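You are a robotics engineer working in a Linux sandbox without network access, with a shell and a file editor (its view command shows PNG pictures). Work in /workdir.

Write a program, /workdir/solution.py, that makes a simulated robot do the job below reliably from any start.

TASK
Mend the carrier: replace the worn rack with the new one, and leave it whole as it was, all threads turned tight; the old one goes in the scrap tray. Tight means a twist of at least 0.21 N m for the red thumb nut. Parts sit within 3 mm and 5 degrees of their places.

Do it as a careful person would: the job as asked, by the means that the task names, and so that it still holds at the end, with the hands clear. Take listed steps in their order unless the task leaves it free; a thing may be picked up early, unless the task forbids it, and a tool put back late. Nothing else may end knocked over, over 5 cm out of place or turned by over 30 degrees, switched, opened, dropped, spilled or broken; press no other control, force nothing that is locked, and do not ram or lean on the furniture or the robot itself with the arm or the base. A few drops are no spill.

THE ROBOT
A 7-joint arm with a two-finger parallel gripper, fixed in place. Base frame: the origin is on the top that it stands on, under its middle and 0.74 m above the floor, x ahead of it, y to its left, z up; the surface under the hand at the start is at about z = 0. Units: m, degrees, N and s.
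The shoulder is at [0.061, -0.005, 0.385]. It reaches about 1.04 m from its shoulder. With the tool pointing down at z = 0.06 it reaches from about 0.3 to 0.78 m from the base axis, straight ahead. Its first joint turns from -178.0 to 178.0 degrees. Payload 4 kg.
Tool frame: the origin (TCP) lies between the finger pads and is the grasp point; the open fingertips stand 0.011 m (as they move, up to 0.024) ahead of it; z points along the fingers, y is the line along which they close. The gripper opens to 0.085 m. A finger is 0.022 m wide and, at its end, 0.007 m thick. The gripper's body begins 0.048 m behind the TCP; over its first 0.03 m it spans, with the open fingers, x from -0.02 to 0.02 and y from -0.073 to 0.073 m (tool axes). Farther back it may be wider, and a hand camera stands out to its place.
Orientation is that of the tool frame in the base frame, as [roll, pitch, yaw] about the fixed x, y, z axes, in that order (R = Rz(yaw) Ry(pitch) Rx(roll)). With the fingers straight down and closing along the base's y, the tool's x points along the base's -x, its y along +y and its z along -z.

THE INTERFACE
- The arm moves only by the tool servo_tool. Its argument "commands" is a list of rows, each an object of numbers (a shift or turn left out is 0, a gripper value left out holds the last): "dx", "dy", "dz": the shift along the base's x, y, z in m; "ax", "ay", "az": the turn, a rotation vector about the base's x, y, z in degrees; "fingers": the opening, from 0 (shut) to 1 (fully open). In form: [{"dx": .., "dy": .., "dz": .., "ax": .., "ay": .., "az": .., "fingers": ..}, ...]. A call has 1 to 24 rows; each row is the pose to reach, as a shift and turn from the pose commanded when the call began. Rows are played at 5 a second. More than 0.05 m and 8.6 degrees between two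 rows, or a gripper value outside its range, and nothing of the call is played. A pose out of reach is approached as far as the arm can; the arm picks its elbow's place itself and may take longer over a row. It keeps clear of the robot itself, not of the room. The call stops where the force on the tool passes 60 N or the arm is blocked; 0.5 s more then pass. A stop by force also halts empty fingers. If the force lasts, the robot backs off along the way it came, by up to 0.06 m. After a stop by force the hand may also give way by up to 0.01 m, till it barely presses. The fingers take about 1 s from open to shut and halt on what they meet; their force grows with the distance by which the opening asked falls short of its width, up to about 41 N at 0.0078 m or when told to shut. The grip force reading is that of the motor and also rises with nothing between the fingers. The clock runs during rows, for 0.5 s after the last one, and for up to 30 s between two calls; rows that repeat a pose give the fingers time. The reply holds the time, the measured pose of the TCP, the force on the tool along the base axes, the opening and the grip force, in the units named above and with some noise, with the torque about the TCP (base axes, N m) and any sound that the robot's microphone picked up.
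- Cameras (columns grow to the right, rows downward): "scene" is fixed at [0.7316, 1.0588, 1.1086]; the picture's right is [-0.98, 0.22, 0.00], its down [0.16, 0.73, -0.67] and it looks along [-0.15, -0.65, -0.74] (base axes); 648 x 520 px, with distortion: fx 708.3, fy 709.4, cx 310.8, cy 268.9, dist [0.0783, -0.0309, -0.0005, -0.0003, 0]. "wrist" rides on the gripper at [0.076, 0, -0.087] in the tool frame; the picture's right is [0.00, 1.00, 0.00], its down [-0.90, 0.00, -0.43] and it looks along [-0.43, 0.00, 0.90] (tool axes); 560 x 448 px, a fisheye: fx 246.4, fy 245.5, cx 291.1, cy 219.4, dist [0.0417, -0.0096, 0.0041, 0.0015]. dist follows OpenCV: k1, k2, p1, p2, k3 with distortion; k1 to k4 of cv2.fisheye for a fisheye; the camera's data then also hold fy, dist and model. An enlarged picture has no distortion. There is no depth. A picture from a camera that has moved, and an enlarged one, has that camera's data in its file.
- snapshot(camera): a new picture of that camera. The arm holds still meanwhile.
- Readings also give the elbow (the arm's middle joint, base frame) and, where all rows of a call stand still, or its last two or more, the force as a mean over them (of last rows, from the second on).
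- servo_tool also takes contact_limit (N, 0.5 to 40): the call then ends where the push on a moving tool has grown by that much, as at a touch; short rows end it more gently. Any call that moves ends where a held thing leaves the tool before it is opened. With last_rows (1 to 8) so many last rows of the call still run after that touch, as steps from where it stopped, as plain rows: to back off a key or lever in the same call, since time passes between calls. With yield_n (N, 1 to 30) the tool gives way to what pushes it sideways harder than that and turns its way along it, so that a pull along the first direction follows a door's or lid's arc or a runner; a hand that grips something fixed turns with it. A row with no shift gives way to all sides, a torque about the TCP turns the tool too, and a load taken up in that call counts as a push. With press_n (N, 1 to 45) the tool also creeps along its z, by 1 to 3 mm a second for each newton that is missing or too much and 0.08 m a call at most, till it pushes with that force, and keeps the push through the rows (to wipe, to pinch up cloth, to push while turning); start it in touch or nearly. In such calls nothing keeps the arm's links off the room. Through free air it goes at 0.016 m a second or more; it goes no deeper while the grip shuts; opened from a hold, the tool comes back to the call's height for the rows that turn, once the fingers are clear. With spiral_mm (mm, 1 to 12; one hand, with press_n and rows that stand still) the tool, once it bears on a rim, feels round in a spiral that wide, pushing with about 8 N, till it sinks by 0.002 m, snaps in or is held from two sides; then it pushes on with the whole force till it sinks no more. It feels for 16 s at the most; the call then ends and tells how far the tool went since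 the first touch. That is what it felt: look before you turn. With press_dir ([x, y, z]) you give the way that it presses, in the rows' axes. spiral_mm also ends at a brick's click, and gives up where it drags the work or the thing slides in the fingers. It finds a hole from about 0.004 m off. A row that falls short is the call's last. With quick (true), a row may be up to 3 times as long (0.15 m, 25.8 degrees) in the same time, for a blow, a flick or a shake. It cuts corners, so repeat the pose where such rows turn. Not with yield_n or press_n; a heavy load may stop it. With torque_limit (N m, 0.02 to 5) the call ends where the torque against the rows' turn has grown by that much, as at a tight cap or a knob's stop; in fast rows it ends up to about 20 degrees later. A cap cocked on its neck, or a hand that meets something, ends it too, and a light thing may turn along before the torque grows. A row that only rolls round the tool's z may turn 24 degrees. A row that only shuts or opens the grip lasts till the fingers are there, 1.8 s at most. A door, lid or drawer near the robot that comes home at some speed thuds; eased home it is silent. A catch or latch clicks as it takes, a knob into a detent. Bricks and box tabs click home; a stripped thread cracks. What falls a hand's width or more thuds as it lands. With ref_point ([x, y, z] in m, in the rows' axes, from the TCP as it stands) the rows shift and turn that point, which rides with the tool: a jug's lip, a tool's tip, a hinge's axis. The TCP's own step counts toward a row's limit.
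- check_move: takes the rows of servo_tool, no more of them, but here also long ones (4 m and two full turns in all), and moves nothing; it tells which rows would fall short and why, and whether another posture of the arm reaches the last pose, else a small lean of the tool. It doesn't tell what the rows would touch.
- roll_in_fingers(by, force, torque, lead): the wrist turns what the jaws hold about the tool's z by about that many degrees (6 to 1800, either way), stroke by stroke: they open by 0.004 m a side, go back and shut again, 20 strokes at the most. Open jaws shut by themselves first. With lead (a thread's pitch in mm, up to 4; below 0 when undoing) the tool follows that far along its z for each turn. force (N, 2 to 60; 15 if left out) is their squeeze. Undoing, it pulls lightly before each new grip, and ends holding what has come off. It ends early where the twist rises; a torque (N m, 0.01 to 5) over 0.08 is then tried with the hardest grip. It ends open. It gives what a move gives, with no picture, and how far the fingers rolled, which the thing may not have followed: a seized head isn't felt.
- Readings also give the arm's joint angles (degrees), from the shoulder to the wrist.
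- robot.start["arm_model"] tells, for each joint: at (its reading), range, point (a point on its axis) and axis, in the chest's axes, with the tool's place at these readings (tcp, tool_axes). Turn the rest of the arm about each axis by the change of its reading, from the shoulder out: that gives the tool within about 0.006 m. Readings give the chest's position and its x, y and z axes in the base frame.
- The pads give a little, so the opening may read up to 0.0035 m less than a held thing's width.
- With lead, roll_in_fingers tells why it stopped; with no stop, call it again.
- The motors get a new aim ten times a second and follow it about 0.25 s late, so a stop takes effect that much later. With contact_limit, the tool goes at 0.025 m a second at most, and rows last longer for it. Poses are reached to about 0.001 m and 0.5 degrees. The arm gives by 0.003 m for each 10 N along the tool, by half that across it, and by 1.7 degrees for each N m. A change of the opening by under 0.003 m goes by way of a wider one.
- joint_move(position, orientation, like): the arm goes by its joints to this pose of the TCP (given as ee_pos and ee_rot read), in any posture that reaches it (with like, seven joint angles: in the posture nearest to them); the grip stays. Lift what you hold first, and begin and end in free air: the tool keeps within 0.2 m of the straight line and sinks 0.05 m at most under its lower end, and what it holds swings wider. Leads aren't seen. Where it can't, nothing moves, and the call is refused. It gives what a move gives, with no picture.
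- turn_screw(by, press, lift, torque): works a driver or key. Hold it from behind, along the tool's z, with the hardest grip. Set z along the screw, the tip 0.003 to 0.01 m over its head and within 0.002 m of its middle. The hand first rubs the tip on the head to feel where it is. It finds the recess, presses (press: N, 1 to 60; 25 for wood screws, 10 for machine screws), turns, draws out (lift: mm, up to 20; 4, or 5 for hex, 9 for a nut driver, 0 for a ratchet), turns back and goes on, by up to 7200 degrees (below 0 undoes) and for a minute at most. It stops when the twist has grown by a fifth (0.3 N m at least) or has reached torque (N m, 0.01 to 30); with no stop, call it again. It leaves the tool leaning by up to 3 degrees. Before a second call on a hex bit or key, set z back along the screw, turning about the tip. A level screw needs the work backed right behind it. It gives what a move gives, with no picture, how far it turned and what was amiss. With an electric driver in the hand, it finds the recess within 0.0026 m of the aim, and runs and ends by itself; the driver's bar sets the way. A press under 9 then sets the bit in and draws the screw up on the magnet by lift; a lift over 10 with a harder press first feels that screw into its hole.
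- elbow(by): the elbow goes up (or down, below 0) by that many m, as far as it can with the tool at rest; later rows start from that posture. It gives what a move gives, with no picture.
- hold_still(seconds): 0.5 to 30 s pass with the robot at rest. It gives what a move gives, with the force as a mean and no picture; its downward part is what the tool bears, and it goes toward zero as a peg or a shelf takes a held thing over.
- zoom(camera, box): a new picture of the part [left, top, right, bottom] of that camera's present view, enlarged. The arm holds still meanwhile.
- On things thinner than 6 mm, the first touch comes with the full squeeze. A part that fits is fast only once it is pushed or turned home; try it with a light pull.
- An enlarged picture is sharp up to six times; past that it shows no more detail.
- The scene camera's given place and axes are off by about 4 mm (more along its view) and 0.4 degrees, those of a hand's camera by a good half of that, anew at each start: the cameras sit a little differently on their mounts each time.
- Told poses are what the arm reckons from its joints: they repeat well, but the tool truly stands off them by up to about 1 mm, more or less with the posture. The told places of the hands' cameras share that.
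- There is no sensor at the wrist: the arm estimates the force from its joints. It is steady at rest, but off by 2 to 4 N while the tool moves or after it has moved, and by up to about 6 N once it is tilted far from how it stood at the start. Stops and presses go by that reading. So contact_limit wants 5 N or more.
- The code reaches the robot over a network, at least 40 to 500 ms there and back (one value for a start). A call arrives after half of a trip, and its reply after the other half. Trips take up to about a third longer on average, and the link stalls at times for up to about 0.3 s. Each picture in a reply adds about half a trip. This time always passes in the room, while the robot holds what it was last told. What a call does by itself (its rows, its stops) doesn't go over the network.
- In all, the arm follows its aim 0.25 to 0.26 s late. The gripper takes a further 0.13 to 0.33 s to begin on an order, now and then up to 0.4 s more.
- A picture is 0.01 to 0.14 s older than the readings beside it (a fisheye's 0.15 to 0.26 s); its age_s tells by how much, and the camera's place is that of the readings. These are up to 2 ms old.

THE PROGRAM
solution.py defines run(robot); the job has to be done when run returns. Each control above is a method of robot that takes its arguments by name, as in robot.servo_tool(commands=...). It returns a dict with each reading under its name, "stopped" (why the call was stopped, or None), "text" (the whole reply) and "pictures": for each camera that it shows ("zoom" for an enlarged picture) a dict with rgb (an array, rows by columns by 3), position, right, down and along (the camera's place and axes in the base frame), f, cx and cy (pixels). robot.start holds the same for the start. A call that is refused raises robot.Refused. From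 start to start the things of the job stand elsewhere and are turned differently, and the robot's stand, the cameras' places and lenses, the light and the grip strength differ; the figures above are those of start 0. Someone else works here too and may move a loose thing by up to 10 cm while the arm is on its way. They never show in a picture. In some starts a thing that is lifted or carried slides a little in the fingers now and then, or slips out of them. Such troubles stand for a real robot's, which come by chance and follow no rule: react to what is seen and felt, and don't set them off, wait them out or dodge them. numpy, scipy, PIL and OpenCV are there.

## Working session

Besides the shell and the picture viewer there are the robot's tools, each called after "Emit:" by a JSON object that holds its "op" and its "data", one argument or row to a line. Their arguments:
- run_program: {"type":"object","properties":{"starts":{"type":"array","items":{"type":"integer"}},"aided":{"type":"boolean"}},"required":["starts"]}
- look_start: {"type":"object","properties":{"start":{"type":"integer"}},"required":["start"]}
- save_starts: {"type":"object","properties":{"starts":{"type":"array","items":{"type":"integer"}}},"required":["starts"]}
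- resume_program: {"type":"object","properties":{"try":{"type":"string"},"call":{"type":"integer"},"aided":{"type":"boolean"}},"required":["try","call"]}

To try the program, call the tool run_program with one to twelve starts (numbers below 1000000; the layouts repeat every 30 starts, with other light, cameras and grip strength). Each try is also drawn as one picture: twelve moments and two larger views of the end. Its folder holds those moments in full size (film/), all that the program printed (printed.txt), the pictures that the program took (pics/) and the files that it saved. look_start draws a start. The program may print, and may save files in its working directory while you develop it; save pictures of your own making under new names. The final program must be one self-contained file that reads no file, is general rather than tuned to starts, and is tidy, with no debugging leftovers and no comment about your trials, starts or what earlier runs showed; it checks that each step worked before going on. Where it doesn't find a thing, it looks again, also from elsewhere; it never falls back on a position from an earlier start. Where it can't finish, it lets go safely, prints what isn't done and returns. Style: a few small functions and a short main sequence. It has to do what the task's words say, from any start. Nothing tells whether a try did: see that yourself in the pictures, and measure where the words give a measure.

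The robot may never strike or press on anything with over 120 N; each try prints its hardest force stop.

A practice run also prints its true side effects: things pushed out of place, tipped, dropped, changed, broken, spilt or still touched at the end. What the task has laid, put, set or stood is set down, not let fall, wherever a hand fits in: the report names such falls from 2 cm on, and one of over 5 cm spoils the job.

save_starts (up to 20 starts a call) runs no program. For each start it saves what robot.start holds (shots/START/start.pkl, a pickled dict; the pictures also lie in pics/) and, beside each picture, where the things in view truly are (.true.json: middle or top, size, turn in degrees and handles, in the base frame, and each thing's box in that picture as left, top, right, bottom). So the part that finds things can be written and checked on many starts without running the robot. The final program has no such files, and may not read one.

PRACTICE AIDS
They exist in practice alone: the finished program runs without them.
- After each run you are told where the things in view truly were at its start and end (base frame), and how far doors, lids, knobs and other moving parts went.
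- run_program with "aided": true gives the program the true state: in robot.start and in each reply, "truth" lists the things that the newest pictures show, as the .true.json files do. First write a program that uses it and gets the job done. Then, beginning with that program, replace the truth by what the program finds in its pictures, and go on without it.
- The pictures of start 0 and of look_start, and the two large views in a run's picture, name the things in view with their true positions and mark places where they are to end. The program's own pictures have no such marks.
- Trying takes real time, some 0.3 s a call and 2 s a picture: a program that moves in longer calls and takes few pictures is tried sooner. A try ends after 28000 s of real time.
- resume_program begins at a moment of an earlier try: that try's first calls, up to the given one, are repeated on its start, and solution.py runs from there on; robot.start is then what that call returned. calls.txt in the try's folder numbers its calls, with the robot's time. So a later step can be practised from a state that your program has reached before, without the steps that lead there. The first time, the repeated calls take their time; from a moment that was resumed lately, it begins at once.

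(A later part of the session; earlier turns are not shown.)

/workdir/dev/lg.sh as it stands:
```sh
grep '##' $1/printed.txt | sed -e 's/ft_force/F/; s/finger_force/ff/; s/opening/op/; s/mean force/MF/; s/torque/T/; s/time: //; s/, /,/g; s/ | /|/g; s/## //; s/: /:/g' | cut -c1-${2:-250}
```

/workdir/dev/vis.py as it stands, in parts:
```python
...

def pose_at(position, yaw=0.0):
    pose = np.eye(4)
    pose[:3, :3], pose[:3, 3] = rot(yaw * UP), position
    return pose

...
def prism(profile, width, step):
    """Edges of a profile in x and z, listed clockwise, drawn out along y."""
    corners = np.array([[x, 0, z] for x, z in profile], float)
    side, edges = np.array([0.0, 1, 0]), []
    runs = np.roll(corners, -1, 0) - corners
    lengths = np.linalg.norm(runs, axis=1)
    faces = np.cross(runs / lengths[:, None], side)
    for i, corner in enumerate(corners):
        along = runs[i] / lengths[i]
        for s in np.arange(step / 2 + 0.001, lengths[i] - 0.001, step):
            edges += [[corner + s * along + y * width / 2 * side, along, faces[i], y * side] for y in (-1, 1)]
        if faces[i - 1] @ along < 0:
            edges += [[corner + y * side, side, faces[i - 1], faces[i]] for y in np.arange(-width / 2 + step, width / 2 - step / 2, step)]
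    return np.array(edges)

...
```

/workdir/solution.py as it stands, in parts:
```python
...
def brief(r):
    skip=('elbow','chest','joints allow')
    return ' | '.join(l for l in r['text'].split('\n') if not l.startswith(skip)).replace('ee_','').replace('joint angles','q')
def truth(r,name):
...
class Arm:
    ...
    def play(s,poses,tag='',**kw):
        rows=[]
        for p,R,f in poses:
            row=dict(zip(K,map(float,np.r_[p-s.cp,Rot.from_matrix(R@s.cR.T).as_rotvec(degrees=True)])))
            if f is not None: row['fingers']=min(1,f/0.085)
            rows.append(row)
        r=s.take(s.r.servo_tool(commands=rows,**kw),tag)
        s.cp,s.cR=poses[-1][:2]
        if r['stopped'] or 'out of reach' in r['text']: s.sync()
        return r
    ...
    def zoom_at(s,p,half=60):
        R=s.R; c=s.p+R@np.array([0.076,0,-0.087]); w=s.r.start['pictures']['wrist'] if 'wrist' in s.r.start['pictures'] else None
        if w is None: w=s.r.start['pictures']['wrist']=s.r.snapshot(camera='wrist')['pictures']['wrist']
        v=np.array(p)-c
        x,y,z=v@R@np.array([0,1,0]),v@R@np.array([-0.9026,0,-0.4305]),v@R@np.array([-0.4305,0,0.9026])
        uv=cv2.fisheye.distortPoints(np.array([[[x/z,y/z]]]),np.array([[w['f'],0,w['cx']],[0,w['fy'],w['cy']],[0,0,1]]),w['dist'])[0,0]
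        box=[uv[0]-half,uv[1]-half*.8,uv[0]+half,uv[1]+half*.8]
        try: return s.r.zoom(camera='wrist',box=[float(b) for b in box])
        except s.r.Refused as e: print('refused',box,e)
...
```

```bash
cd /workdir; cat > dev/sol.py <<'E'
"""Mend the rack carrier: nuts and blocks off, worn rack to the tray, new rack on, all back and tight.

Lengths are in m and angles in degrees. A pose is a 4 x 4 matrix in the base frame; that of a
part has its origin in the middle of its foot and its x along its length.
"""
from collections import namedtuple
from dataclasses import dataclass

import cv2
import numpy as np
from scipy.optimize import least_squares
from scipy.spatial.transform import Rotation

# The robot
SHOULDER = np.array([0.06, 0.0, 0.385])
HAND_LENGTH, ARM_REACH, FULL_OPENING = 0.3095, 0.722, 0.085
PLATE = np.array([[-0.11, -0.14], [0.13, 0.22]])  # corners of its stand's plate, which overhangs the bench
GRIP_HEIGHT = 0.0275  # TCP over the foot of a gripped part: the fingertips stay clear of what it rests on
CARRY_HEIGHT, LOOKOUT_HEIGHT = 0.115, 0.36

# The carrier
STUD_X, STUD_TOP, TOOTH_X = 0.1225, 0.071, 0.0335
RACK_SEAT, BLOCK_SEAT, NUT_SEAT, TRAY_FLOOR = 0.022, 0.034, 0.058, 0.004
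PITCH, STROKE, TIGHT = 0.00125, 280, 0.42

X, Y, Z = np.eye(3)


class Mishap(Exception):
    """A step went wrong and is worth trying anew."""


class Unfinished(Exception):
    """The job cannot go on."""


# ---------------------------------------------------------------- geometry

def turn(vector):
    return Rotation.from_rotvec(vector, degrees=True).as_matrix()


def turn_of(matrix):
    return Rotation.from_matrix(matrix[:3, :3]).as_rotvec(degrees=True)


def pose_at(position, yaw=0.0):
    return moved(np.eye(4), position, yaw * Z)


def moved(pose, shift, rotation=(0, 0, 0)):
    """The pose shifted, and turned about its own origin, along the outer axes."""
    out = pose.copy()
    out[:3, :3], out[:3, 3] = turn(rotation) @ pose[:3, :3], pose[:3, 3] + shift
    return out


def at_height(pose, z):
    return moved(pose, (z - pose[2, 3]) * Z)


def placed(pose, points):
    return points @ pose[:3, :3].T + pose[:3, 3]


def yaw_of(pose):
    return np.degrees(np.arctan2(pose[1, 0], pose[0, 0]))


def tilt_of(pose):
    return np.degrees(np.arccos(min(abs(pose[2, 2]), 1.0)))


def bearing(pose):
    return np.degrees(np.arctan2(pose[1, 3], pose[0, 3] - SHOULDER[0]))


def apart(a, b):
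    return np.linalg.norm(a[:2, 3] - b[:2, 3])


def wrapped(angle, period=360):
    return (angle + period / 2) % period - period / 2


def facing(pose, yaw, period):
    """Of the poses that a symmetric part cannot tell apart, the one whose yaw is nearest to this."""
    return moved(pose, 0, (yaw + wrapped(yaw_of(pose) - yaw, period) - yaw_of(pose)) * Z)


def hand_over(pose, height=GRIP_HEIGHT, offset=0.0):
    """The hand pointing down at a part, its camera on the part's +x side."""
    return pose @ moved(np.eye(4), [offset, 0, height], 180 * X)


def lean_needed(tool):
    """How far a hand that points down has to lean outward to get there."""
    radius = np.linalg.norm(tool[:2, 3] - SHOULDER[:2])
    for lean in range(40):
        wrist = [radius, tool[2, 3] - SHOULDER[2]] + HAND_LENGTH * np.array([-np.sin(np.radians(lean)), np.cos(np.radians(lean))])
        if np.linalg.norm(wrist) < ARM_REACH:
            break
    return lean


def leaning(tool):
    return moved(tool, 0, -lean_needed(tool) * turn(bearing(tool) * Z) @ Y)


def off_plate(points):
    return np.min(np.linalg.norm(points[:, :2] - np.clip(points[:, :2], *PLATE), axis=1))


# ---------------------------------------------------------------- shapes
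# An edge sample is four vectors: its point, its direction, and the normals of the two faces that
# meet there. It shows as an outline where just one of the two faces the camera.

def prism(profile, width, step):
    """Edges of a profile in x and z, listed clockwise, drawn out along y."""
    corners = np.array([[x, 0, z] for x, z in profile], float)
    runs = np.roll(corners, -1, 0) - corners
    lengths = np.linalg.norm(runs, axis=1)
    runs /= lengths[:, None]
    faces, edges = np.cross(runs, Y), []
    for i, corner in enumerate(corners):
        for s in np.arange(step, lengths[i] - step / 2, step):
            edges += [[corner + s * runs[i] + side * width / 2, runs[i], faces[i], side] for side in (Y, -Y)]
        if faces[i - 1] @ runs[i] < 0:
            across = np.arange(step, width - step / 2, step) - width / 2
            edges += [[corner + y * Y, Y, faces[i - 1], faces[i]] for y in across]
    return np.array(edges)


def box(length, width, height, step):
    return prism([(-length / 2, 0), (-length / 2, height), (length / 2, height), (length / 2, 0)], width, step)


def circle(x, z, radius, count):
    """A level circle that always shows."""
    spokes = [turn(angle * Z) @ X for angle in np.linspace(0, 360, count, endpoint=False)]
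    return np.array([[[x, 0, z] + radius * spoke, np.cross(Z, spoke), Z, -Z] for spoke in spokes])


def rack_edges():
    half = [(22, 36), (45, 36), (67, 14), (89, 36), (100.5, 36), (100.5, 12), (144, 12), (144, 0)]
    profile = np.array([(-x, z) for x, z in half[::-1]] + [(0, 14)] + half) / 1000
    return np.vstack([prism(profile, 0.034, 0.003)] + [circle(x, 0.012, 0.0044, 24) for x in (-STUD_X, STUD_X)])


Kind = namedtuple("Kind", "tint length width height period edges")
NUT = Kind("red", 0.03, 0.03, 0.016, 1, np.vstack(
    [circle(0, 0.016, 0.01505, 60), circle(0, 0.0162, 0.00575, 36), circle(0, 0.0162, 0.0042, 24)]))
BLOCK = Kind("green", 0.042, 0.042, 0.024, 90, np.vstack([box(0.0414, 0.0414, 0.0237, 0.002), circle(0, 0.024, 0.0058, 24)]))
NEW_RACK = Kind("white", 0.288, 0.034, 0.036, 180, rack_edges())
WORN_RACK = NEW_RACK._replace(tint="yellow")
TRAY = Kind("red", 0.35, 0.11, 0.035, 180, box(0.35, 0.11, 0.035, 0.01))


@dataclass(eq=False)
class Thing:
    name: str
    kind: Kind
    pose: np.ndarray = None


def spine(kind, pose):
    """Points along the middle line of a thing."""
    return placed(pose, np.linspace(-0.5, 0.5, 15)[:, None] * (kind.length - kind.width) * X)


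# ---------------------------------------------------------------- pictures

def project(pic, points):
    axes = np.array([pic["right"], pic["down"], pic["along"]])
    x, y, z = np.moveaxis((points - pic["position"]) @ axes.T, -1, 0)
    d = pic.get("dist")
    if pic.get("model") == "fisheye":
        r = np.hypot(x, y) + 1e-12
        t = np.minimum(np.arctan2(r, z), 1.5)
        k = t * (1 + d[0] * t**2 + d[1] * t**4 + d[2] * t**6 + d[3] * t**8) / r
        x, y = x * k, y * k
    else:
        x, y = x / np.maximum(z, 1e-3), y / np.maximum(z, 1e-3)
        if d is not None:
            r = np.minimum(x * x + y * y, 1.0)
            k = 1 + d[0] * r + d[1] * r**2 + d[4] * r**3
            x, y = (x * k + 2 * d[2] * x * y + d[3] * (r + 2 * x * x),
                    y * k + 2 * d[3] * x * y + d[2] * (r + 2 * y * y))
    return np.stack([pic["cx"] + pic["f"] * x, pic["cy"] + pic.get("fy", pic["f"]) * y], -1)


def sample(image, pixels):
    pixels = np.clip(pixels, -9, 9999).astype(np.float32)
    return cv2.remap(image, pixels[..., 0], pixels[..., 1], cv2.INTER_LINEAR)


def tinted(pic, tint):
    """How much of a colour each pixel has, from 0 to 1, with the camera's cast taken out."""
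    rgb = cv2.GaussianBlur(pic["rgb"].astype(np.float32), (0, 0), 0.7) + 8
    level = rgb.mean(2)
    grey = (np.ptp(rgb, axis=2) < 0.3 * level) & (level > 55) & (level < 200)
    cast = np.median(rgb[grey] / level[grey, None], 0) if grey.any() else 1.0
    r, g, b = np.moveaxis(rgb / cast**0.8, -1, 0)
    share = {"red": (r - np.maximum(g, b)) / r * 5 - 0.6,
             "green": (g - np.maximum(r, b)) / g * 8 - 0.3,
             "yellow": np.minimum((g - b) / g * 5 - 0.5, 1.5 - np.abs(r / g - 1.12) * 5),
             "white": np.log(rgb.min(2) / 263) * 1.3 + 1}[tint]
    return np.clip(share, 0, 1).astype(np.float32)


def spot(pic, kind, around, span, taken=()):
    """The rough pose of the best patch of a kind's colour and size near a pose, or None.

    Patches on the thick lines in taken, each given as (points, width), are passed over.
    """
    cell = max(span / 150, 0.002)
    middle = int(span / cell)
    steps = np.arange(-middle, middle + 1) * cell
    x, y = np.meshgrid(steps + around[0, 3], steps + around[1, 3])
    plan = sample(tinted(pic, kind.tint), project(pic, np.dstack([x, y, 0 * x + around[2, 3] + 0.6 * kind.height])))
    for points, width in taken:
        ends = np.round((points[[0, -1], :2] - around[:2, 3]) / cell).astype(int) + middle
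        cv2.line(plan, ends[0], ends[1], 0, int(width / cell))
    length, width, band = kind.length / cell, kind.width / cell, 0.008 / cell + 1
    gap = band + 0.1 * width
    best, found = 0.22, None
    for yaw in range(0, kind.period, 2):
        turned = cv2.warpAffine(plan, cv2.getRotationMatrix2D((middle, middle), yaw, 1), plan.shape)
        inside, sides, ends = (cv2.blur(turned, (int(a) | 1, int(b) | 1))
                               for a, b in ((length, width), (length, band), (band, width)))
        beside = ([np.roll(sides, way * round(width / 2 + gap), 0) for way in (-1, 1)]
                  + [np.roll(ends, way * round(length / 2 + gap), 1) for way in (-1, 1)])
        score = inside - 0.7 * np.max(beside, 0) - 0.3 * np.mean(beside, 0)
        row, column = np.unravel_index(np.argmax(score), score.shape)
        if score[row, column] > best:
            best = score[row, column]
            found = pose_at(around[:3, 3] + turn(yaw * Z) @ [steps[column], steps[row], 0], yaw)
    log('spot', kind.tint, round(float(best), 2), show(found))  # DEBUG
    return found


def outline(pic, kind, pose):
    """The edge samples that show: their points on the part, their pixels and their normals there."""
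    points = placed(pose, kind.edges[:, 0])
    runs, first, second = np.moveaxis(kind.edges[:, 1:] @ pose[:3, :3].T, 1, 0)
    view, pixels = pic["position"] - points, project(pic, points)
    shows = np.sum(view * first, 1) * np.sum(view * second, 1) < 0
    shows &= np.all((pixels > 4) & (pixels < np.array(pic["rgb"].shape[1::-1]) - 5), 1)
    runs = project(pic, points + 1e-4 * runs) - pixels
    normals = runs[:, ::-1] * [1, -1] / (np.linalg.norm(runs, axis=1, keepdims=True) + 1e-12)
    return kind.edges[shows, 0], pixels[shows], normals[shows]


def contrast(pic, pixels, normals, blur):
    image = cv2.GaussianBlur(pic["rgb"].astype(np.float32), (0, 0), blur)
    return np.linalg.norm(sample(image, pixels + blur * normals) - sample(image, pixels - blur * normals), axis=-1)


def pixels_per_metre(pic, pose):
    return pic["f"] / np.linalg.norm(pose[:3, 3] - pic["position"])


def slide(pic, kind, pose, reach, axes=(X, Y)):
    """The pose shifted along two axes to where its outline lies best on the picture's edges."""
    points, _, normals = outline(pic, kind, pose)
    if len(points) < 20:
        return pose
    steps = np.linspace(-reach, reach, 31)
    shifts = np.array([a * axes[0] + b * axes[1] for a in steps for b in steps])
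    pixels = project(pic, placed(pose, points) + shifts[:, None])
    edge = contrast(pic, pixels, normals, max(1.0, pixels_per_metre(pic, pose) * reach / 20))
    return moved(pose, shifts[np.argmax(np.mean(edge / (edge + 30), 1))])


def edge_gaps(pic, pixels, normals, span):
    """How far along each normal the picture's edge lies, and how far that can be trusted."""
    offsets = np.linspace(-span, span, 41)
    edge = contrast(pic, pixels[:, None] + offsets[:, None] * normals[:, None], normals[:, None], 0.8)
    peak = offsets[np.argmax(edge * np.exp(-0.5 * (offsets / span) ** 2), 1)]
    edge *= np.abs(offsets - peak[:, None]) < 1.5
    mass = np.maximum(edge - 0.6 * edge.max(1, keepdims=True), 0) + 1e-9
    return mass @ offsets / mass.sum(1), np.clip((edge.max(1) - 8) / 20, 0, 1)


def fit(pic, kind, guess, leeway):
    """The pose that lays the outline on the picture's edges, and the share of it that then agrees.

    leeway is how far the guess may be off: three shifts and three turns along its own axes.
    """
    def trial(change):
        return guess @ moved(np.eye(4), *(change * leeway).reshape(2, 3))

    def misses(change):
        return np.sum((project(pic, placed(trial(change), points)) - pixels) * normals, 1) - gaps

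    change, scale = np.zeros(6), pixels_per_metre(pic, guess)
    for span in np.geomspace(max(scale * (0.001 + 0.015 * kind.length), 3), 2.5, 6):
        points, pixels, normals = outline(pic, kind, trial(change))
        if len(points) < 20:
            return guess, 0.0
        gaps, trust = edge_gaps(pic, pixels, normals, span)
        change = least_squares(lambda c: np.r_[misses(c) * trust, 0.3 * c], change, loss="cauchy", f_scale=span / 5).x
    agrees = (np.abs(misses(change)) < 0.7 + 0.00015 * scale) & (trust > 0.3)
    log_fit(pic, kind, trial(change), pixels, agrees, change * leeway)  # DEBUG
    return trial(change), np.mean(agrees)


RESTING = np.array([0.003, 0.003, 0.001, 0.1, 0.1, 3])
FLOATING = np.array([0.003, 0.003, 0.003, 0.1, 0.1, 0.1])
GRIPPED = np.array([0.003, 0.001, 0.003, 0.5, 3, 0.3])


# ---------------------------------------------------------------- the hand

class Hand:
    """The arm's moves in poses, and its camera."""

    def __init__(self, robot):
        self.robot = robot
        self.note(robot.start)
        self.aim = self.pose
        self.lens = self.carried(robot.start["pictures"]["wrist"], np.linalg.inv(self.pose))
        self.mount = np.eye(4)  # how the camera sits off its told place, in the tool frame

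    def note(self, reply):
        self.reply = reply
        self.pose = pose_at(reply["ee_pos"])
        self.pose[:3, :3] = Rotation.from_euler("xyz", reply["ee_rot"], degrees=True).as_matrix()
        return reply

    def play(self, poses, openings=None, **limits):
        """One call through these poses; returns why it stopped, if it did."""
        rows = []
        for i, pose in enumerate(poses):
            step = np.r_[pose[:3, 3] - self.aim[:3, 3], turn_of(pose[:3, :3] @ self.aim[:3, :3].T)]
            rows.append(dict(zip(("dx", "dy", "dz", "ax", "ay", "az"), step.tolist())))
            if openings and i in openings:
                rows[-1]["fingers"] = min(openings[i] / FULL_OPENING, 1.0)
        reply = self.note(self.robot.servo_tool(commands=rows, **limits))
        stopped = reply["stopped"] or ("out of reach" in reply["text"] and apart(self.pose, poses[-1]) > 0.003 and "out of reach")
        self.aim = self.pose if stopped else poses[-1]
        return stopped

    def path(self, goal, pace):
        """Poses on the straight way to the goal, turning the way that the last joint has room for."""
        shift, rotation = goal[:3, 3] - self.aim[:3, 3], turn_of(goal[:3, :3] @ self.aim[:3, :3].T)
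        last_joint = self.reply["joint angles"][6] + rotation[2] - bearing(goal) + bearing(self.aim)
        if abs(last_joint) > 180 and abs(rotation[2]) > 60:
            rotation *= 1 - 360 / np.linalg.norm(rotation)
        count = int(max(np.linalg.norm(shift) / pace, np.linalg.norm(rotation) / 8)) + 1
        return [moved(self.aim, shift * part, rotation * part) for part in np.arange(1, count + 1) / count]

    def move(self, goal, pace=0.035, settle=0, opening=None):
        """A move through free air."""
        poses = self.path(goal, pace) + [goal] * settle
        for first in range(0, len(poses), 24):
            stopped = self.play(poses[first:first + 24], opening and {0: opening})
            if stopped:
                raise Mishap(stopped)

    def travel(self, goal, settle=2, opening=None):
        """Up, across and down to the goal."""
        height = max(goal[2, 3], CARRY_HEIGHT)
        if self.aim[2, 3] < min(height, 0.2) - 0.01:
            self.move(at_height(self.aim, min(height, 0.2)))
        if self.aim[2, 3] > height + 0.1:
            self.move(leaning(at_height(goal, self.aim[2, 3])) if tilt_of(goal) < 1 else at_height(goal, self.aim[2, 3]), opening=opening)
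        elif goal[2, 3] < height - 0.01:
            self.move(at_height(goal, height), opening=opening)
        self.move(goal, settle=settle, opening=opening)

    def lower(self, z, force=6):
        """Down to this height or to the first touch; returns whether it touched."""
        stopped = self.play(self.path(at_height(self.aim, z), 0.005), contact_limit=force)
        if stopped and "force" not in stopped:
            raise Mishap(stopped)
        return bool(stopped)

    def grip(self, opening):
        self.play([self.aim], {0: opening})

    def holds(self, kind):
        return abs(self.reply["opening"] - kind.width + 0.001) < 0.0035 and self.reply["finger_force"] > 10

    @staticmethod
    def carried(pic, pose):
        """The picture with its camera moved by this pose."""
        axes = {axis: pose[:3, :3] @ pic[axis] for axis in ("right", "down", "along")}
        return {**pic, **axes, "position": placed(pose, np.array(pic["position"]))}

    def look(self, kind=None, pose=None):
        """A picture from the hand; an enlarged one if it is of a small part."""
        if kind is None or kind.length > 0.1:
            pic = self.robot.snapshot(camera="wrist")["pictures"]["wrist"]
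        else:
            lens = self.carried(self.lens, self.pose @ self.mount)
            size = np.array(lens["rgb"].shape[1::-1])
            half = size / size[1] * np.clip(pixels_per_metre(lens, pose) * (0.7 * kind.width + 0.006), 38, 150)
            middle = np.clip(project(lens, placed(pose, 0.8 * kind.height * Z)), half, size - half)
            pic = self.robot.zoom(camera="wrist", box=np.r_[middle - half, middle + half].tolist())["pictures"]["zoom"]
        return self.carried(pic, self.pose @ self.mount @ np.linalg.inv(self.pose))


# ---------------------------------------------------------------- finding things

class Job:
    """What is known of the bench."""

    def __init__(self, robot):
        self.robot, self.hand = robot, Hand(robot)
        self.carrier = None  # the rack's seat, x pointing away from the robot
        self.studs = []
        self.nuts = [Thing(f"the {end} nut", NUT) for end in ("near", "far")]
        self.blocks = [Thing(f"the {end} block", BLOCK) for end in ("near", "far")]
        self.worn, self.new = Thing("the worn rack", WORN_RACK), Thing("the new rack", NEW_RACK)
        self.tray = Thing("the scrap tray", TRAY)
        self.held = None  # pose of the gripped part in the tool frame

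    def others(self, thing):
        """The middle line and the width of everything else whose place is known."""
        things = self.nuts + self.blocks + [self.worn, self.new, self.tray]
        found = [(spine(t.kind, t.pose), t.kind.width) for t in things if t is not thing and t.pose is not None]
        return found + [(placed(self.carrier, np.linspace(-0.15, 0.15, 15)[:, None] * X), 0.052)]


def wide_views(job):
    """Pictures of the bench, from ever new places."""
    hand = job.hand
    yield job.robot.snapshot(camera="scene")["pictures"]["scene"]
    hand.move(leaning(at_height(hand.aim, max(hand.aim[2, 3], LOOKOUT_HEIGHT))))
    for angle in (30, 65, 0):
        lookout = pose_at([SHOULDER[0], 0, 0], angle) @ pose_at(0.5 * X)
        hand.move(hand_over(lookout, LOOKOUT_HEIGHT), settle=1)
        yield hand.look()
        yield job.robot.snapshot(camera="scene")["pictures"]["scene"]


def sight_nut(hand, guess):
    pic = hand.look(NUT, guess)
    pose, agreement = fit(pic, NUT, slide(pic, NUT, guess, 0.008), FLOATING)
    if agreement < 0.45:
        raise Mishap("no nut to be seen on the stud")
    return pose


def measure_carrier(job, rough):
    """Sight the two nuts from several poses; work out where they are and how the camera sits."""
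    hand = job.hand
    hand.mount = np.eye(4)
    hand.travel(hand_over(rough, 0.14, TOOTH_X), opening=FULL_OPENING)
    pic = hand.look()
    nuts = [spot(pic, NUT, at_height(rough @ pose_at(x * X), NUT_SEAT), 0.06) for x in (-STUD_X, STUD_X)]
    if any(nut is None for nut in nuts) or abs(apart(*nuts) - 2 * STUD_X) > 0.015:
        raise Mishap("that is not the carrier")
    sights = []
    for index, spin in ((0, None), (1, None), (1, 0), (0, 0), (0, 100), (0, -100)):
        if spin is not None:
            hand.move(hand_over(facing(nuts[index], yaw_of(rough) + spin, 1), 0.047), settle=3)
        nuts[index] = sight_nut(hand, nuts[index])
        sights.append((index, hand.pose, placed(np.linalg.inv(hand.pose) @ nuts[index], NUT.height * Z), spin))
        nuts[index] = pose_at([*nuts[index][:2, 3], NUT_SEAT])

    def tops(unknown):
        mount = moved(np.eye(4), unknown[:3], unknown[3:6])
        mount[:3, 3] += hand.lens["position"] - mount[:3, :3] @ hand.lens["position"]
        return mount, np.array([placed(tool @ mount, top) for _, tool, top, _ in sights])

    def misses(unknown):
        mount, seen = tops(unknown)
        out = [unknown[:3] / 0.003, unknown[3:6] / 0.3]
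        for (index, tool, _, _), top in zip(sights, seen):
            miss, ray = top - [*unknown[6 + 2 * index:8 + 2 * index], NUT_SEAT + NUT.height], top - placed(tool, hand.lens["position"])
            out.append((miss - 0.7 * ray * (miss @ ray) / (ray @ ray)) / 0.00025)
        return np.concatenate(out)

    solution = least_squares(misses, np.r_[np.zeros(6), nuts[0][:2, 3], nuts[1][:2, 3]], x_scale=[0.001] * 3 + [0.1] * 3 + [0.001] * 4)
    hand.mount, seen = tops(solution.x)
    log('mount', solution.x[:3] * 1000, solution.x[3:6], 'nuts', solution.x[6:], 'res', solution.fun[6:].round(1), 'seen', seen.ravel())  # DEBUG
    log_save('sights', (sights, hand.lens["position"]))  # DEBUG
    if np.abs(solution.fun[6:]).max() > 5:
        raise Mishap("the sightings of the nuts disagree")
    run = seen[1] - seen[0]
    yaw = np.degrees(np.arctan2(run[1], run[0]))
    job.carrier = pose_at([*seen[:2, :2].mean(0), RACK_SEAT], yaw)
    job.studs = [pose_at([*seen[i, :2], 0], yaw) for i in (3, 2)]
    job.worn.pose = job.carrier
    for stud, nut, block in zip(job.studs, job.nuts, job.blocks):
        nut.pose, block.pose = at_height(stud, NUT_SEAT), at_height(stud, BLOCK_SEAT)


def find_carrier(job):
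    """Turn the camera outward, high over the bench, then find the carrier by its worn rack."""
    hand, middle = job.hand, pose_at([0.42, 0.15, RACK_SEAT])
    hand.move(at_height(hand.aim, max(hand.aim[2, 3], LOOKOUT_HEIGHT)))
    hand.move(hand_over(pose_at([0.45, 0.2, 0], 30), LOOKOUT_HEIGHT))
    hand.note(job.robot.elbow(by=0.2))
    for pic in chain([hand.look()], wide_views(job)):
        rough = spot(pic, WORN_RACK._replace(length=0.2), middle, 0.65)
        if rough is not None and lean_needed(rough) == 0 and off_plate(spine(WORN_RACK, rough)) > 0.05:
            try:
                return measure_carrier(job, facing(rough, bearing(rough), 180))
            except Mishap as why:
                print("Looking again:", why)
    raise Unfinished("the carrier was not found")


def inspect(job, thing, rough):
    """Go over a rough pose, following the thing if it lies elsewhere; returns its pose or None."""
    hand, kind = job.hand, thing.kind
    height = 0.2 if kind.length > 0.1 else CARRY_HEIGHT
    taken = [(points, width + 0.01) for points, width in job.others(thing)]
    for _ in range(3):
        view = facing(at_height(rough, 0), bearing(rough) if kind.length > 0.1 else yaw_of(job.carrier), kind.period)
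        if off_plate(view[None, :3, 3]) < 0.02 or lean_needed(view) > 35:
            return None
        hand.travel(leaning(hand_over(view, height, TOOTH_X * (kind.length > 0.1))))
        pic = hand.look()
        rough = spot(pic, kind, view, 0.3, taken)
        if rough is None:
            return None
        if apart(rough, view) < 0.03:
            break
    rough = facing(rough, yaw_of(view), kind.period)
    if kind.length < 0.1:
        pic = hand.look(kind, rough)
    pose, agreement = fit(pic, kind, slide(pic, kind, rough, 0.008), RESTING)
    return pose_at([*pose[:2, 3], 0], yaw_of(pose)) if agreement > 0.45 else None


def locate(job, thing):
    """Measure where a loose thing lies now: first where it was last, then wherever it shows."""
    taken = [(points, width + 0.04) for points, width in job.others(thing)]
    spotted = (spot(pic, thing.kind, pose_at([0.42, 0.15, 0]), 0.65, taken) for pic in wide_views(job))
    for rough in chain([thing.pose], spotted):
        pose = None if rough is None else inspect(job, thing, rough)
        if pose is not None:
            thing.pose = pose
            log('located', thing.name, show(pose))  # DEBUG
            return
    raise Unfinished(f"{thing.name} was not found")


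def free_place(job, thing, near):
    """The nearest place by the carrier with room for the thing and the fingers."""
    back = np.sign((np.linalg.inv(job.carrier) @ job.tray.pose)[1, 3])
    places = [at_height(job.carrier @ pose_at([x, back * y, 0]), 0) for x in np.arange(-0.2, 0.21, 0.02)
              for y in (0.11, 0.09, -0.09, -0.11, -0.14, -0.17, -0.2, -0.23)]
    others = job.others(thing)

    def room(place):
        points = spine(thing.kind, place)
        gaps = [np.linalg.norm(points[:, None, :2] - line[:, :2], axis=2).min() - width / 2 for line, width in others]
        return min(*gaps, off_plate(points) - 0.06)

    places = [p for p in places if 0.28 < np.linalg.norm(p[:2, 3] - SHOULDER[:2]) < 0.66]
    return min(places, key=lambda place: apart(place, near) + 20 * max(0.06 - room(place), 0))


# ---------------------------------------------------------------- handling

def close_on(job, thing, tool):
    """Come down round the thing and shut the fingers."""
    hand = job.hand
    hand.travel(at_height(tool, tool[2, 3] + 0.045), opening=thing.kind.width + 0.022)
    if hand.lower(tool[2, 3]) and hand.pose[2, 3] > tool[2, 3] + 0.002:
        raise Mishap(f"the fingers met something on the way to {thing.name}")
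    hand.move(tool)
    hand.grip(0)
    if not hand.holds(thing.kind):
        raise Mishap(f"the fingers missed {thing.name}")
    job.held = np.linalg.inv(hand.pose) @ thing.pose
    pitch = turn_of(job.held @ hand_over(np.eye(4)))[1]
    job.held = moved(hand_over(np.eye(4), 0), job.held[:3, 3] * [1, 0, 1], pitch * Y)


def pick_up(job, thing):
    """Take a thing from the bench, leaning the hand if it lies far off."""
    hand = job.hand
    locate(job, thing)
    tool = hand_over(thing.pose, offset=TOOTH_X * (thing.kind.length > 0.1))
    if lean_needed(tool) and thing.kind.length > 0.1:
        tool = hand_over(thing.pose, offset=-TOOTH_X)
    tool = leaning(tool)
    close_on(job, thing, moved(tool, 0.035 * abs(tool[2, 1]) * Z + 0.011 * abs(tool[2, 0]) * Z - 0.012 * tool[:3, 2] * [1, 1, 0]))
    outward = next(d for d in np.arange(0, 0.3, 0.01) * turn(bearing(tool) * Z)[:, :1].T.T.T.reshape(3, 1).T.T.reshape(3, 1) .T if True) if False else None
    away = turn(bearing(tool) * Z) @ X
    out = next(d for d in np.arange(0, 0.3, 0.01) if off_plate(spine(thing.kind, thing.pose) + d * away) > 0.035)
    if out:
        hand.move(moved(hand.aim, 0.01 * Z))
        hand.move(moved(hand.aim, out * away), pace=0.015)
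    hand.move(at_height(hand.aim, CARRY_HEIGHT), pace=0.025)


def check_hold(job, thing):
    """Measure how the thing sits in the fingers now."""
    hand = job.hand
    if not hand.holds(thing.kind):
        raise Mishap(f"{thing.name} is not in the fingers")
    guess = hand.pose @ job.held
    pic = hand.look(thing.kind, guess)
    pose, agreement = fit(pic, thing.kind, slide(pic, thing.kind, guess, 0.008, (hand.pose[:3, 0], Z)), GRIPPED)
    log('held', thing.name, show(np.linalg.inv(hand.pose) @ pose @ hand_over(np.eye(4), 0)), round(agreement, 2))  # DEBUG
    if agreement < 0.3:
        raise Mishap(f"{thing.name} cannot be made out in the fingers")
    job.held = np.linalg.inv(hand.pose) @ pose


def let_go(job, thing, pose):
    hand = job.hand
    hand.grip(thing.kind.width + 0.012)
    thing.pose, job.held = pose, None
    hand.move(at_height(hand.aim, max(hand.aim[2, 3] + 0.02, CARRY_HEIGHT)))


def put_down(job, thing, place):
    """Set the held thing down level at this place."""
    hand = job.hand
    hand.travel(at_height(place @ np.linalg.inv(job.held), CARRY_HEIGHT))
    check_hold(job, thing)
    tool = place @ np.linalg.inv(job.held)
    hand.move(moved(tool, (0.04 if place[2, 3] else 0.015) * Z), pace=0.025)
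    if not hand.lower(tool[2, 3] - 0.005) or hand.pose[2, 3] > tool[2, 3] + 0.004:
        raise Mishap(f"{thing.name} did not come to rest")
    let_go(job, thing, place)


def set_aside(job, thing):
    put_down(job, thing, free_place(job, thing, job.hand.pose))


def recover(job, thing):
    """After a mishap: set down what is still held, or note where it was lost."""
    hand = job.hand
    hand.move(at_height(hand.aim, max(hand.aim[2, 3], CARRY_HEIGHT)), pace=0.015)
    if job.held is not None and hand.holds(thing.kind):
        set_aside(job, thing)
    elif job.held is not None:
        thing.pose = pose_at([*(hand.pose @ job.held)[:2, 3], 0], yaw_of(hand.pose))
        job.held = None
        hand.grip(FULL_OPENING)


def persist(job, step, thing, *details):
    """Do a step with a thing, starting it anew after a mishap."""
    for attempt in range(7):
        try:
            if attempt:
                recover(job, thing)
            log('STEP', step.__name__, thing.name, attempt)  # DEBUG
            return step(job, thing, *details)
        except Mishap as why:
            print("Trying again:", why)
    raise Unfinished(f"{thing.name} kept going amiss")


def draw_off(job, thing, offset=0.0):
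    """Grip a part on its studs and draw it straight off."""
    close_on(job, thing, hand_over(thing.pose, offset=offset))
    job.hand.move(at_height(job.hand.aim, CARRY_HEIGHT), pace=0.008)


def lower_onto_stud(job, thing, seat):
    """Line the held part up over its seat and lower it; returns how far over the seat it stops."""
    hand = job.hand
    hover = at_height(seat, STUD_TOP + 0.008)
    hand.travel(hover @ np.linalg.inv(job.held), settle=3)
    for _ in range(3):
        check_hold(job, thing)
        now = hand.pose @ job.held
        if tilt_of(job.held) > 2.5 or abs(job.held[2, 3] - GRIP_HEIGHT) > 0.003:
            raise Mishap(f"{thing.name} has slid in the fingers")
        miss = hover[:3, 3] - now[:3, 3]
        spin = wrapped(yaw_of(seat) - yaw_of(now)) * (thing.kind is not NUT)
        log('align', miss * 1000, spin)  # DEBUG
        if np.linalg.norm(miss[:2]) + abs(np.radians(spin)) * thing.kind.length / 2 < 0.0005:
            break
        hand.move(moved(hand.aim, miss, spin * Z), settle=3)
    bottom = seat[2, 3] + job.held[2, 3]
    for force in (7, 12):
        hand.lower(bottom - 0.004, force)
        log('lowered', (hand.pose[2, 3] - bottom) * 1000)  # DEBUG
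        if hand.pose[2, 3] < bottom + (0.0095 if thing.kind is NUT else 0.0015):
            break
    return hand.pose[2, 3] - bottom


# ---------------------------------------------------------------- screwing

def roll(hand, angle, before=(), openings=None, **limits):
    """Turn the hand about its own axis, anticlockwise as seen from above."""
    count = int(abs(angle) / 23.5) + 1
    return [moved(hand.aim, 0, angle * (i + 1) / count * Z) for i in range(count)]


def stroke(job, stud, z, way):
    """Take a new grip on the nut and turn it: way is 1 to undo and -1 to do up."""
    hand = job.hand
    start = hand_over(pose_at(stud[:3, 3], bearing(stud) - way * STROKE / 2), z)
    hand.grip(NUT.width + 0.012)
    back = wrapped(yaw_of(start) - bearing(stud)) - wrapped(yaw_of(hand.aim) - bearing(stud))
    poses = roll(hand, back) + [start] * 2
    stopped = hand.play(poses, {len(poses) - 1: 0})
    if stopped or not hand.holds(NUT):
        raise Mishap(stopped or "the fingers missed the nut")
    stopped = hand.play(roll(hand, way * STROKE))
    if stopped:
        raise Mishap(stopped)


def comes_free(hand):
    """Whether the gripped nut follows a light pull."""
    before, height = hand.aim, hand.pose[2, 3]
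    hand.move(at_height(before, height + 0.003), settle=2)
    if hand.pose[2, 3] > height + 0.0018 and hand.holds(NUT):
        return True
    hand.move(before)
    return False


def unscrew(job, nut, stud):
    hand = job.hand
    close_on(job, nut, hand_over(nut.pose))
    for count in range(1, 14):
        stroke(job, stud, nut.pose[2, 3] + GRIP_HEIGHT + 0.0003, 1)
        nut.pose = moved(nut.pose, PITCH * STROKE / 360 * Z * (count < 9))
        if nut.pose[2, 3] > NUT_SEAT + 0.007 and comes_free(hand):
            hand.move(at_height(hand.aim, CARRY_HEIGHT), pace=0.01)
            return
    raise Mishap(f"{nut.name} does not come off")


def screw_down(job, nut, stud):
    hand = job.hand
    z = hand.pose[2, 3]
    hand.move(at_height(hand.aim, z - 0.001))
    hand.play(roll(hand, -STROKE / 2 - wrapped(yaw_of(hand.aim) - bearing(stud))))
    lead = PITCH * STROKE / 360
    z -= lead
    while z > NUT_SEAT + GRIP_HEIGHT + lead:
        z -= lead
        stroke(job, stud, z, -1)
    job.held = None
    hand.grip(NUT.width + 0.012)
    hand.play(roll(hand, STROKE / 2))
    log('nut z', show(sight_nut(hand, at_height(stud, NUT_SEAT))))  # DEBUG
    hand.grip(0)
    for _ in range(3):
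        reply = hand.note(job.robot.roll_in_fingers(by=720, lead=1000 * PITCH, torque=TIGHT))
        hand.aim = hand.pose
        if reply["stopped"]:
            break
    log('nut z', show(sight_nut(hand, at_height(stud, NUT_SEAT))))  # DEBUG
    let_go(job, nut, at_height(stud, NUT_SEAT))


# ---------------------------------------------------------------- the steps

def on_carrier(thing):
    return thing.pose[2, 3] > 0.01


def bring_near(job, rack):
    """See that the rack lies where the hand can take it upright."""
    locate(job, rack)
    if lean_needed(hand_over(rack.pose, offset=TOOTH_X)):
        pick_up(job, rack)
        set_aside(job, rack)


def remove_nut(job, nut, stud):
    if on_carrier(nut):
        unscrew(job, nut, stud)
        set_aside(job, nut)


def remove_block(job, block):
    if on_carrier(block):
        draw_off(job, block)
        set_aside(job, block)


def scrap(job, rack):
    locate(job, job.tray)
    if on_carrier(rack):
        draw_off(job, rack, -TOOTH_X)
    else:
        pick_up(job, rack)
    place = at_height(facing(job.tray.pose, yaw_of(job.carrier), 180), TRAY_FLOOR)
    put_down(job, rack, place @ pose_at(-0.012 * X))


def fit_part(job, thing, seat):
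    pick_up(job, thing)
    if lower_onto_stud(job, thing, seat) > 0.0015:
        raise Mishap(f"{thing.name} did not go down onto its seat")
    let_go(job, thing, seat)


def fit_nut(job, nut, stud):
    pick_up(job, nut)
    if lower_onto_stud(job, nut, at_height(stud, NUT_SEAT)) > 0.0105:
        raise Mishap(f"{nut.name} did not go over its stud")
    screw_down(job, nut, stud)


def mend(job):
    find_carrier(job)
    locate(job, job.tray)
    persist(job, bring_near, job.new)
    for nut, block, stud in zip(job.nuts, job.blocks, job.studs):
        persist(job, remove_nut, nut, stud)
        persist(job, remove_block, block)
    persist(job, scrap, job.worn)
    persist(job, fit_part, job.new, job.carrier)
    for block, stud in zip(job.blocks, job.studs):
        persist(job, fit_part, block, at_height(stud, BLOCK_SEAT))
    for nut, stud in zip(job.nuts, job.studs):
        persist(job, fit_nut, nut, stud)


def run(robot):
    job = Job(robot)
    try:
        mend(job)
        print("The carrier is mended.")
    except (Unfinished, Mishap) as why:
        print("Not done:", why)
    job.hand.move(at_height(job.hand.aim, 0.2))
E
sed -i '/outward = next(d for d/d; s/^from dataclasses import dataclass/from dataclasses import dataclass\nfrom itertools import chain/' dev/sol.py
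cat > dev/debug.py <<'E'


# ======== development wrapper
import pickle as _pk, time as _time
np.set_printoptions(precision=4, suppress=True, linewidth=250)
_S = {'n': 0, 't': 0.0, 'truth': None, 'fit': 0}
def log(*a): print(f"[{_S['n']} {_S['t']:.0f}s]", *a)
def show(p):
    if p is None: return 'None'
    return f"({p[0,3]*1000:.1f},{p[1,3]*1000:.1f},{p[2,3]*1000:.1f}|" + ','.join(f'{a:.2f}' for a in Rotation.from_matrix(p[:3,:3]).as_euler('xyz',degrees=True)) + ')'
def log_save(name, data): _pk.dump(data, open(f"{name}.pkl", 'wb'))
def log_fit(pic, kind, pose, pixels, agrees, change):
    _S['fit'] += 1
    names = {'red': 'red thumb nut' if kind.length < .1 else 'scrap tray', 'green': 'green end block', 'white': 'rack', 'yellow': 'worn rack'}
    tr = ''
    c = placed(pose, kind.height / 2 * Z)
    ts = [t for t in (_S['truth'] or []) if t['name'] == names[kind.tint]]
    if ts:
        t = min(ts, key=lambda t: np.linalg.norm(np.array(t['centre']) - c))
        tr = f"ERR {np.round((c - t['centre']) * 1000, 1)} yaw {wrapped(yaw_of(pose) - t['yaw'], kind.period):.1f} tilt {t['tilt']}"
    log(f"fit{_S['fit']}", kind.tint, show(pose), f'q={np.mean(agrees):.2f} n={len(agrees)}', tr)
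    im = pic['rgb'][:, :, ::-1].copy()
    for p, g in zip(pixels, agrees): cv2.circle(im, tuple(np.round(p * 16).astype(int)), 16, (255, 0, 0) if g else (0, 0, 255), -1, cv2.LINE_AA, 4)
    cv2.imwrite(f"fit{_S['fit']:03d}_{_S['n']}.jpg", im)
    _pk.dump(({k: v for k, v in pic.items() if k != 'rgb'}, kind.tint, kind.length, pose, ts), open(f"fit{_S['fit']:03d}_{_S['n']}.pkl", 'wb'))
class _Proxy:
    def __init__(s, robot): s._r = robot; s.start = robot.start; s.Refused = robot.Refused
    def __getattr__(s, name):
        def call(**kw):
            r = getattr(s._r, name)(**kw); _S['n'] += 1
            if r.get('pictures'): _S['truth'] = r.get('truth')
            if 'ee_pos' in r:
                _S['t'] = r['time']
                skip = ('elbow', 'chest', 'joints allow', 'time')
                txt = '|'.join(l for l in r['text'].split('\n') if not l.startswith(skip))
                for a, b in [('ee_', ''), ('joint angles', 'q'), ('ft_force', 'F'), ('finger_force', 'ff'), ('opening', 'op'), ('mean force', 'MF'), ('torque:', 'T:'), (', ', ','), (': ', ':'), ("; the commanded pose now lies on the row's line,as far along as the tool got", '')]: txt = txt.replace(a, b)
                log('##', name[:5], len(kw.get('commands', [])), txt)
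            return r
        return call
_run = run
def run(robot): _run(_Proxy(robot))
E
cat > dev/build.sh <<'E'
cd /workdir; cat dev/sol.py dev/debug.py $1 > solution.py; python3 -c "import solution" && rm -rf __pycache__
E
cat > dev/x1.py <<'E'
def mend(job):
    find_carrier(job)
    locate(job, job.tray)
    def shuffle(job, rack):
        pick_up(job, rack)
        job.hand.travel(at_height(job.carrier @ np.linalg.inv(job.held), CARRY_HEIGHT))
        check_hold(job, rack)
        set_aside(job, rack)
    persist(job, bring_near, job.new)
    persist(job, shuffle, job.new)
E
sh dev/build.sh dev/x1.py
```

```text
(no output)
```

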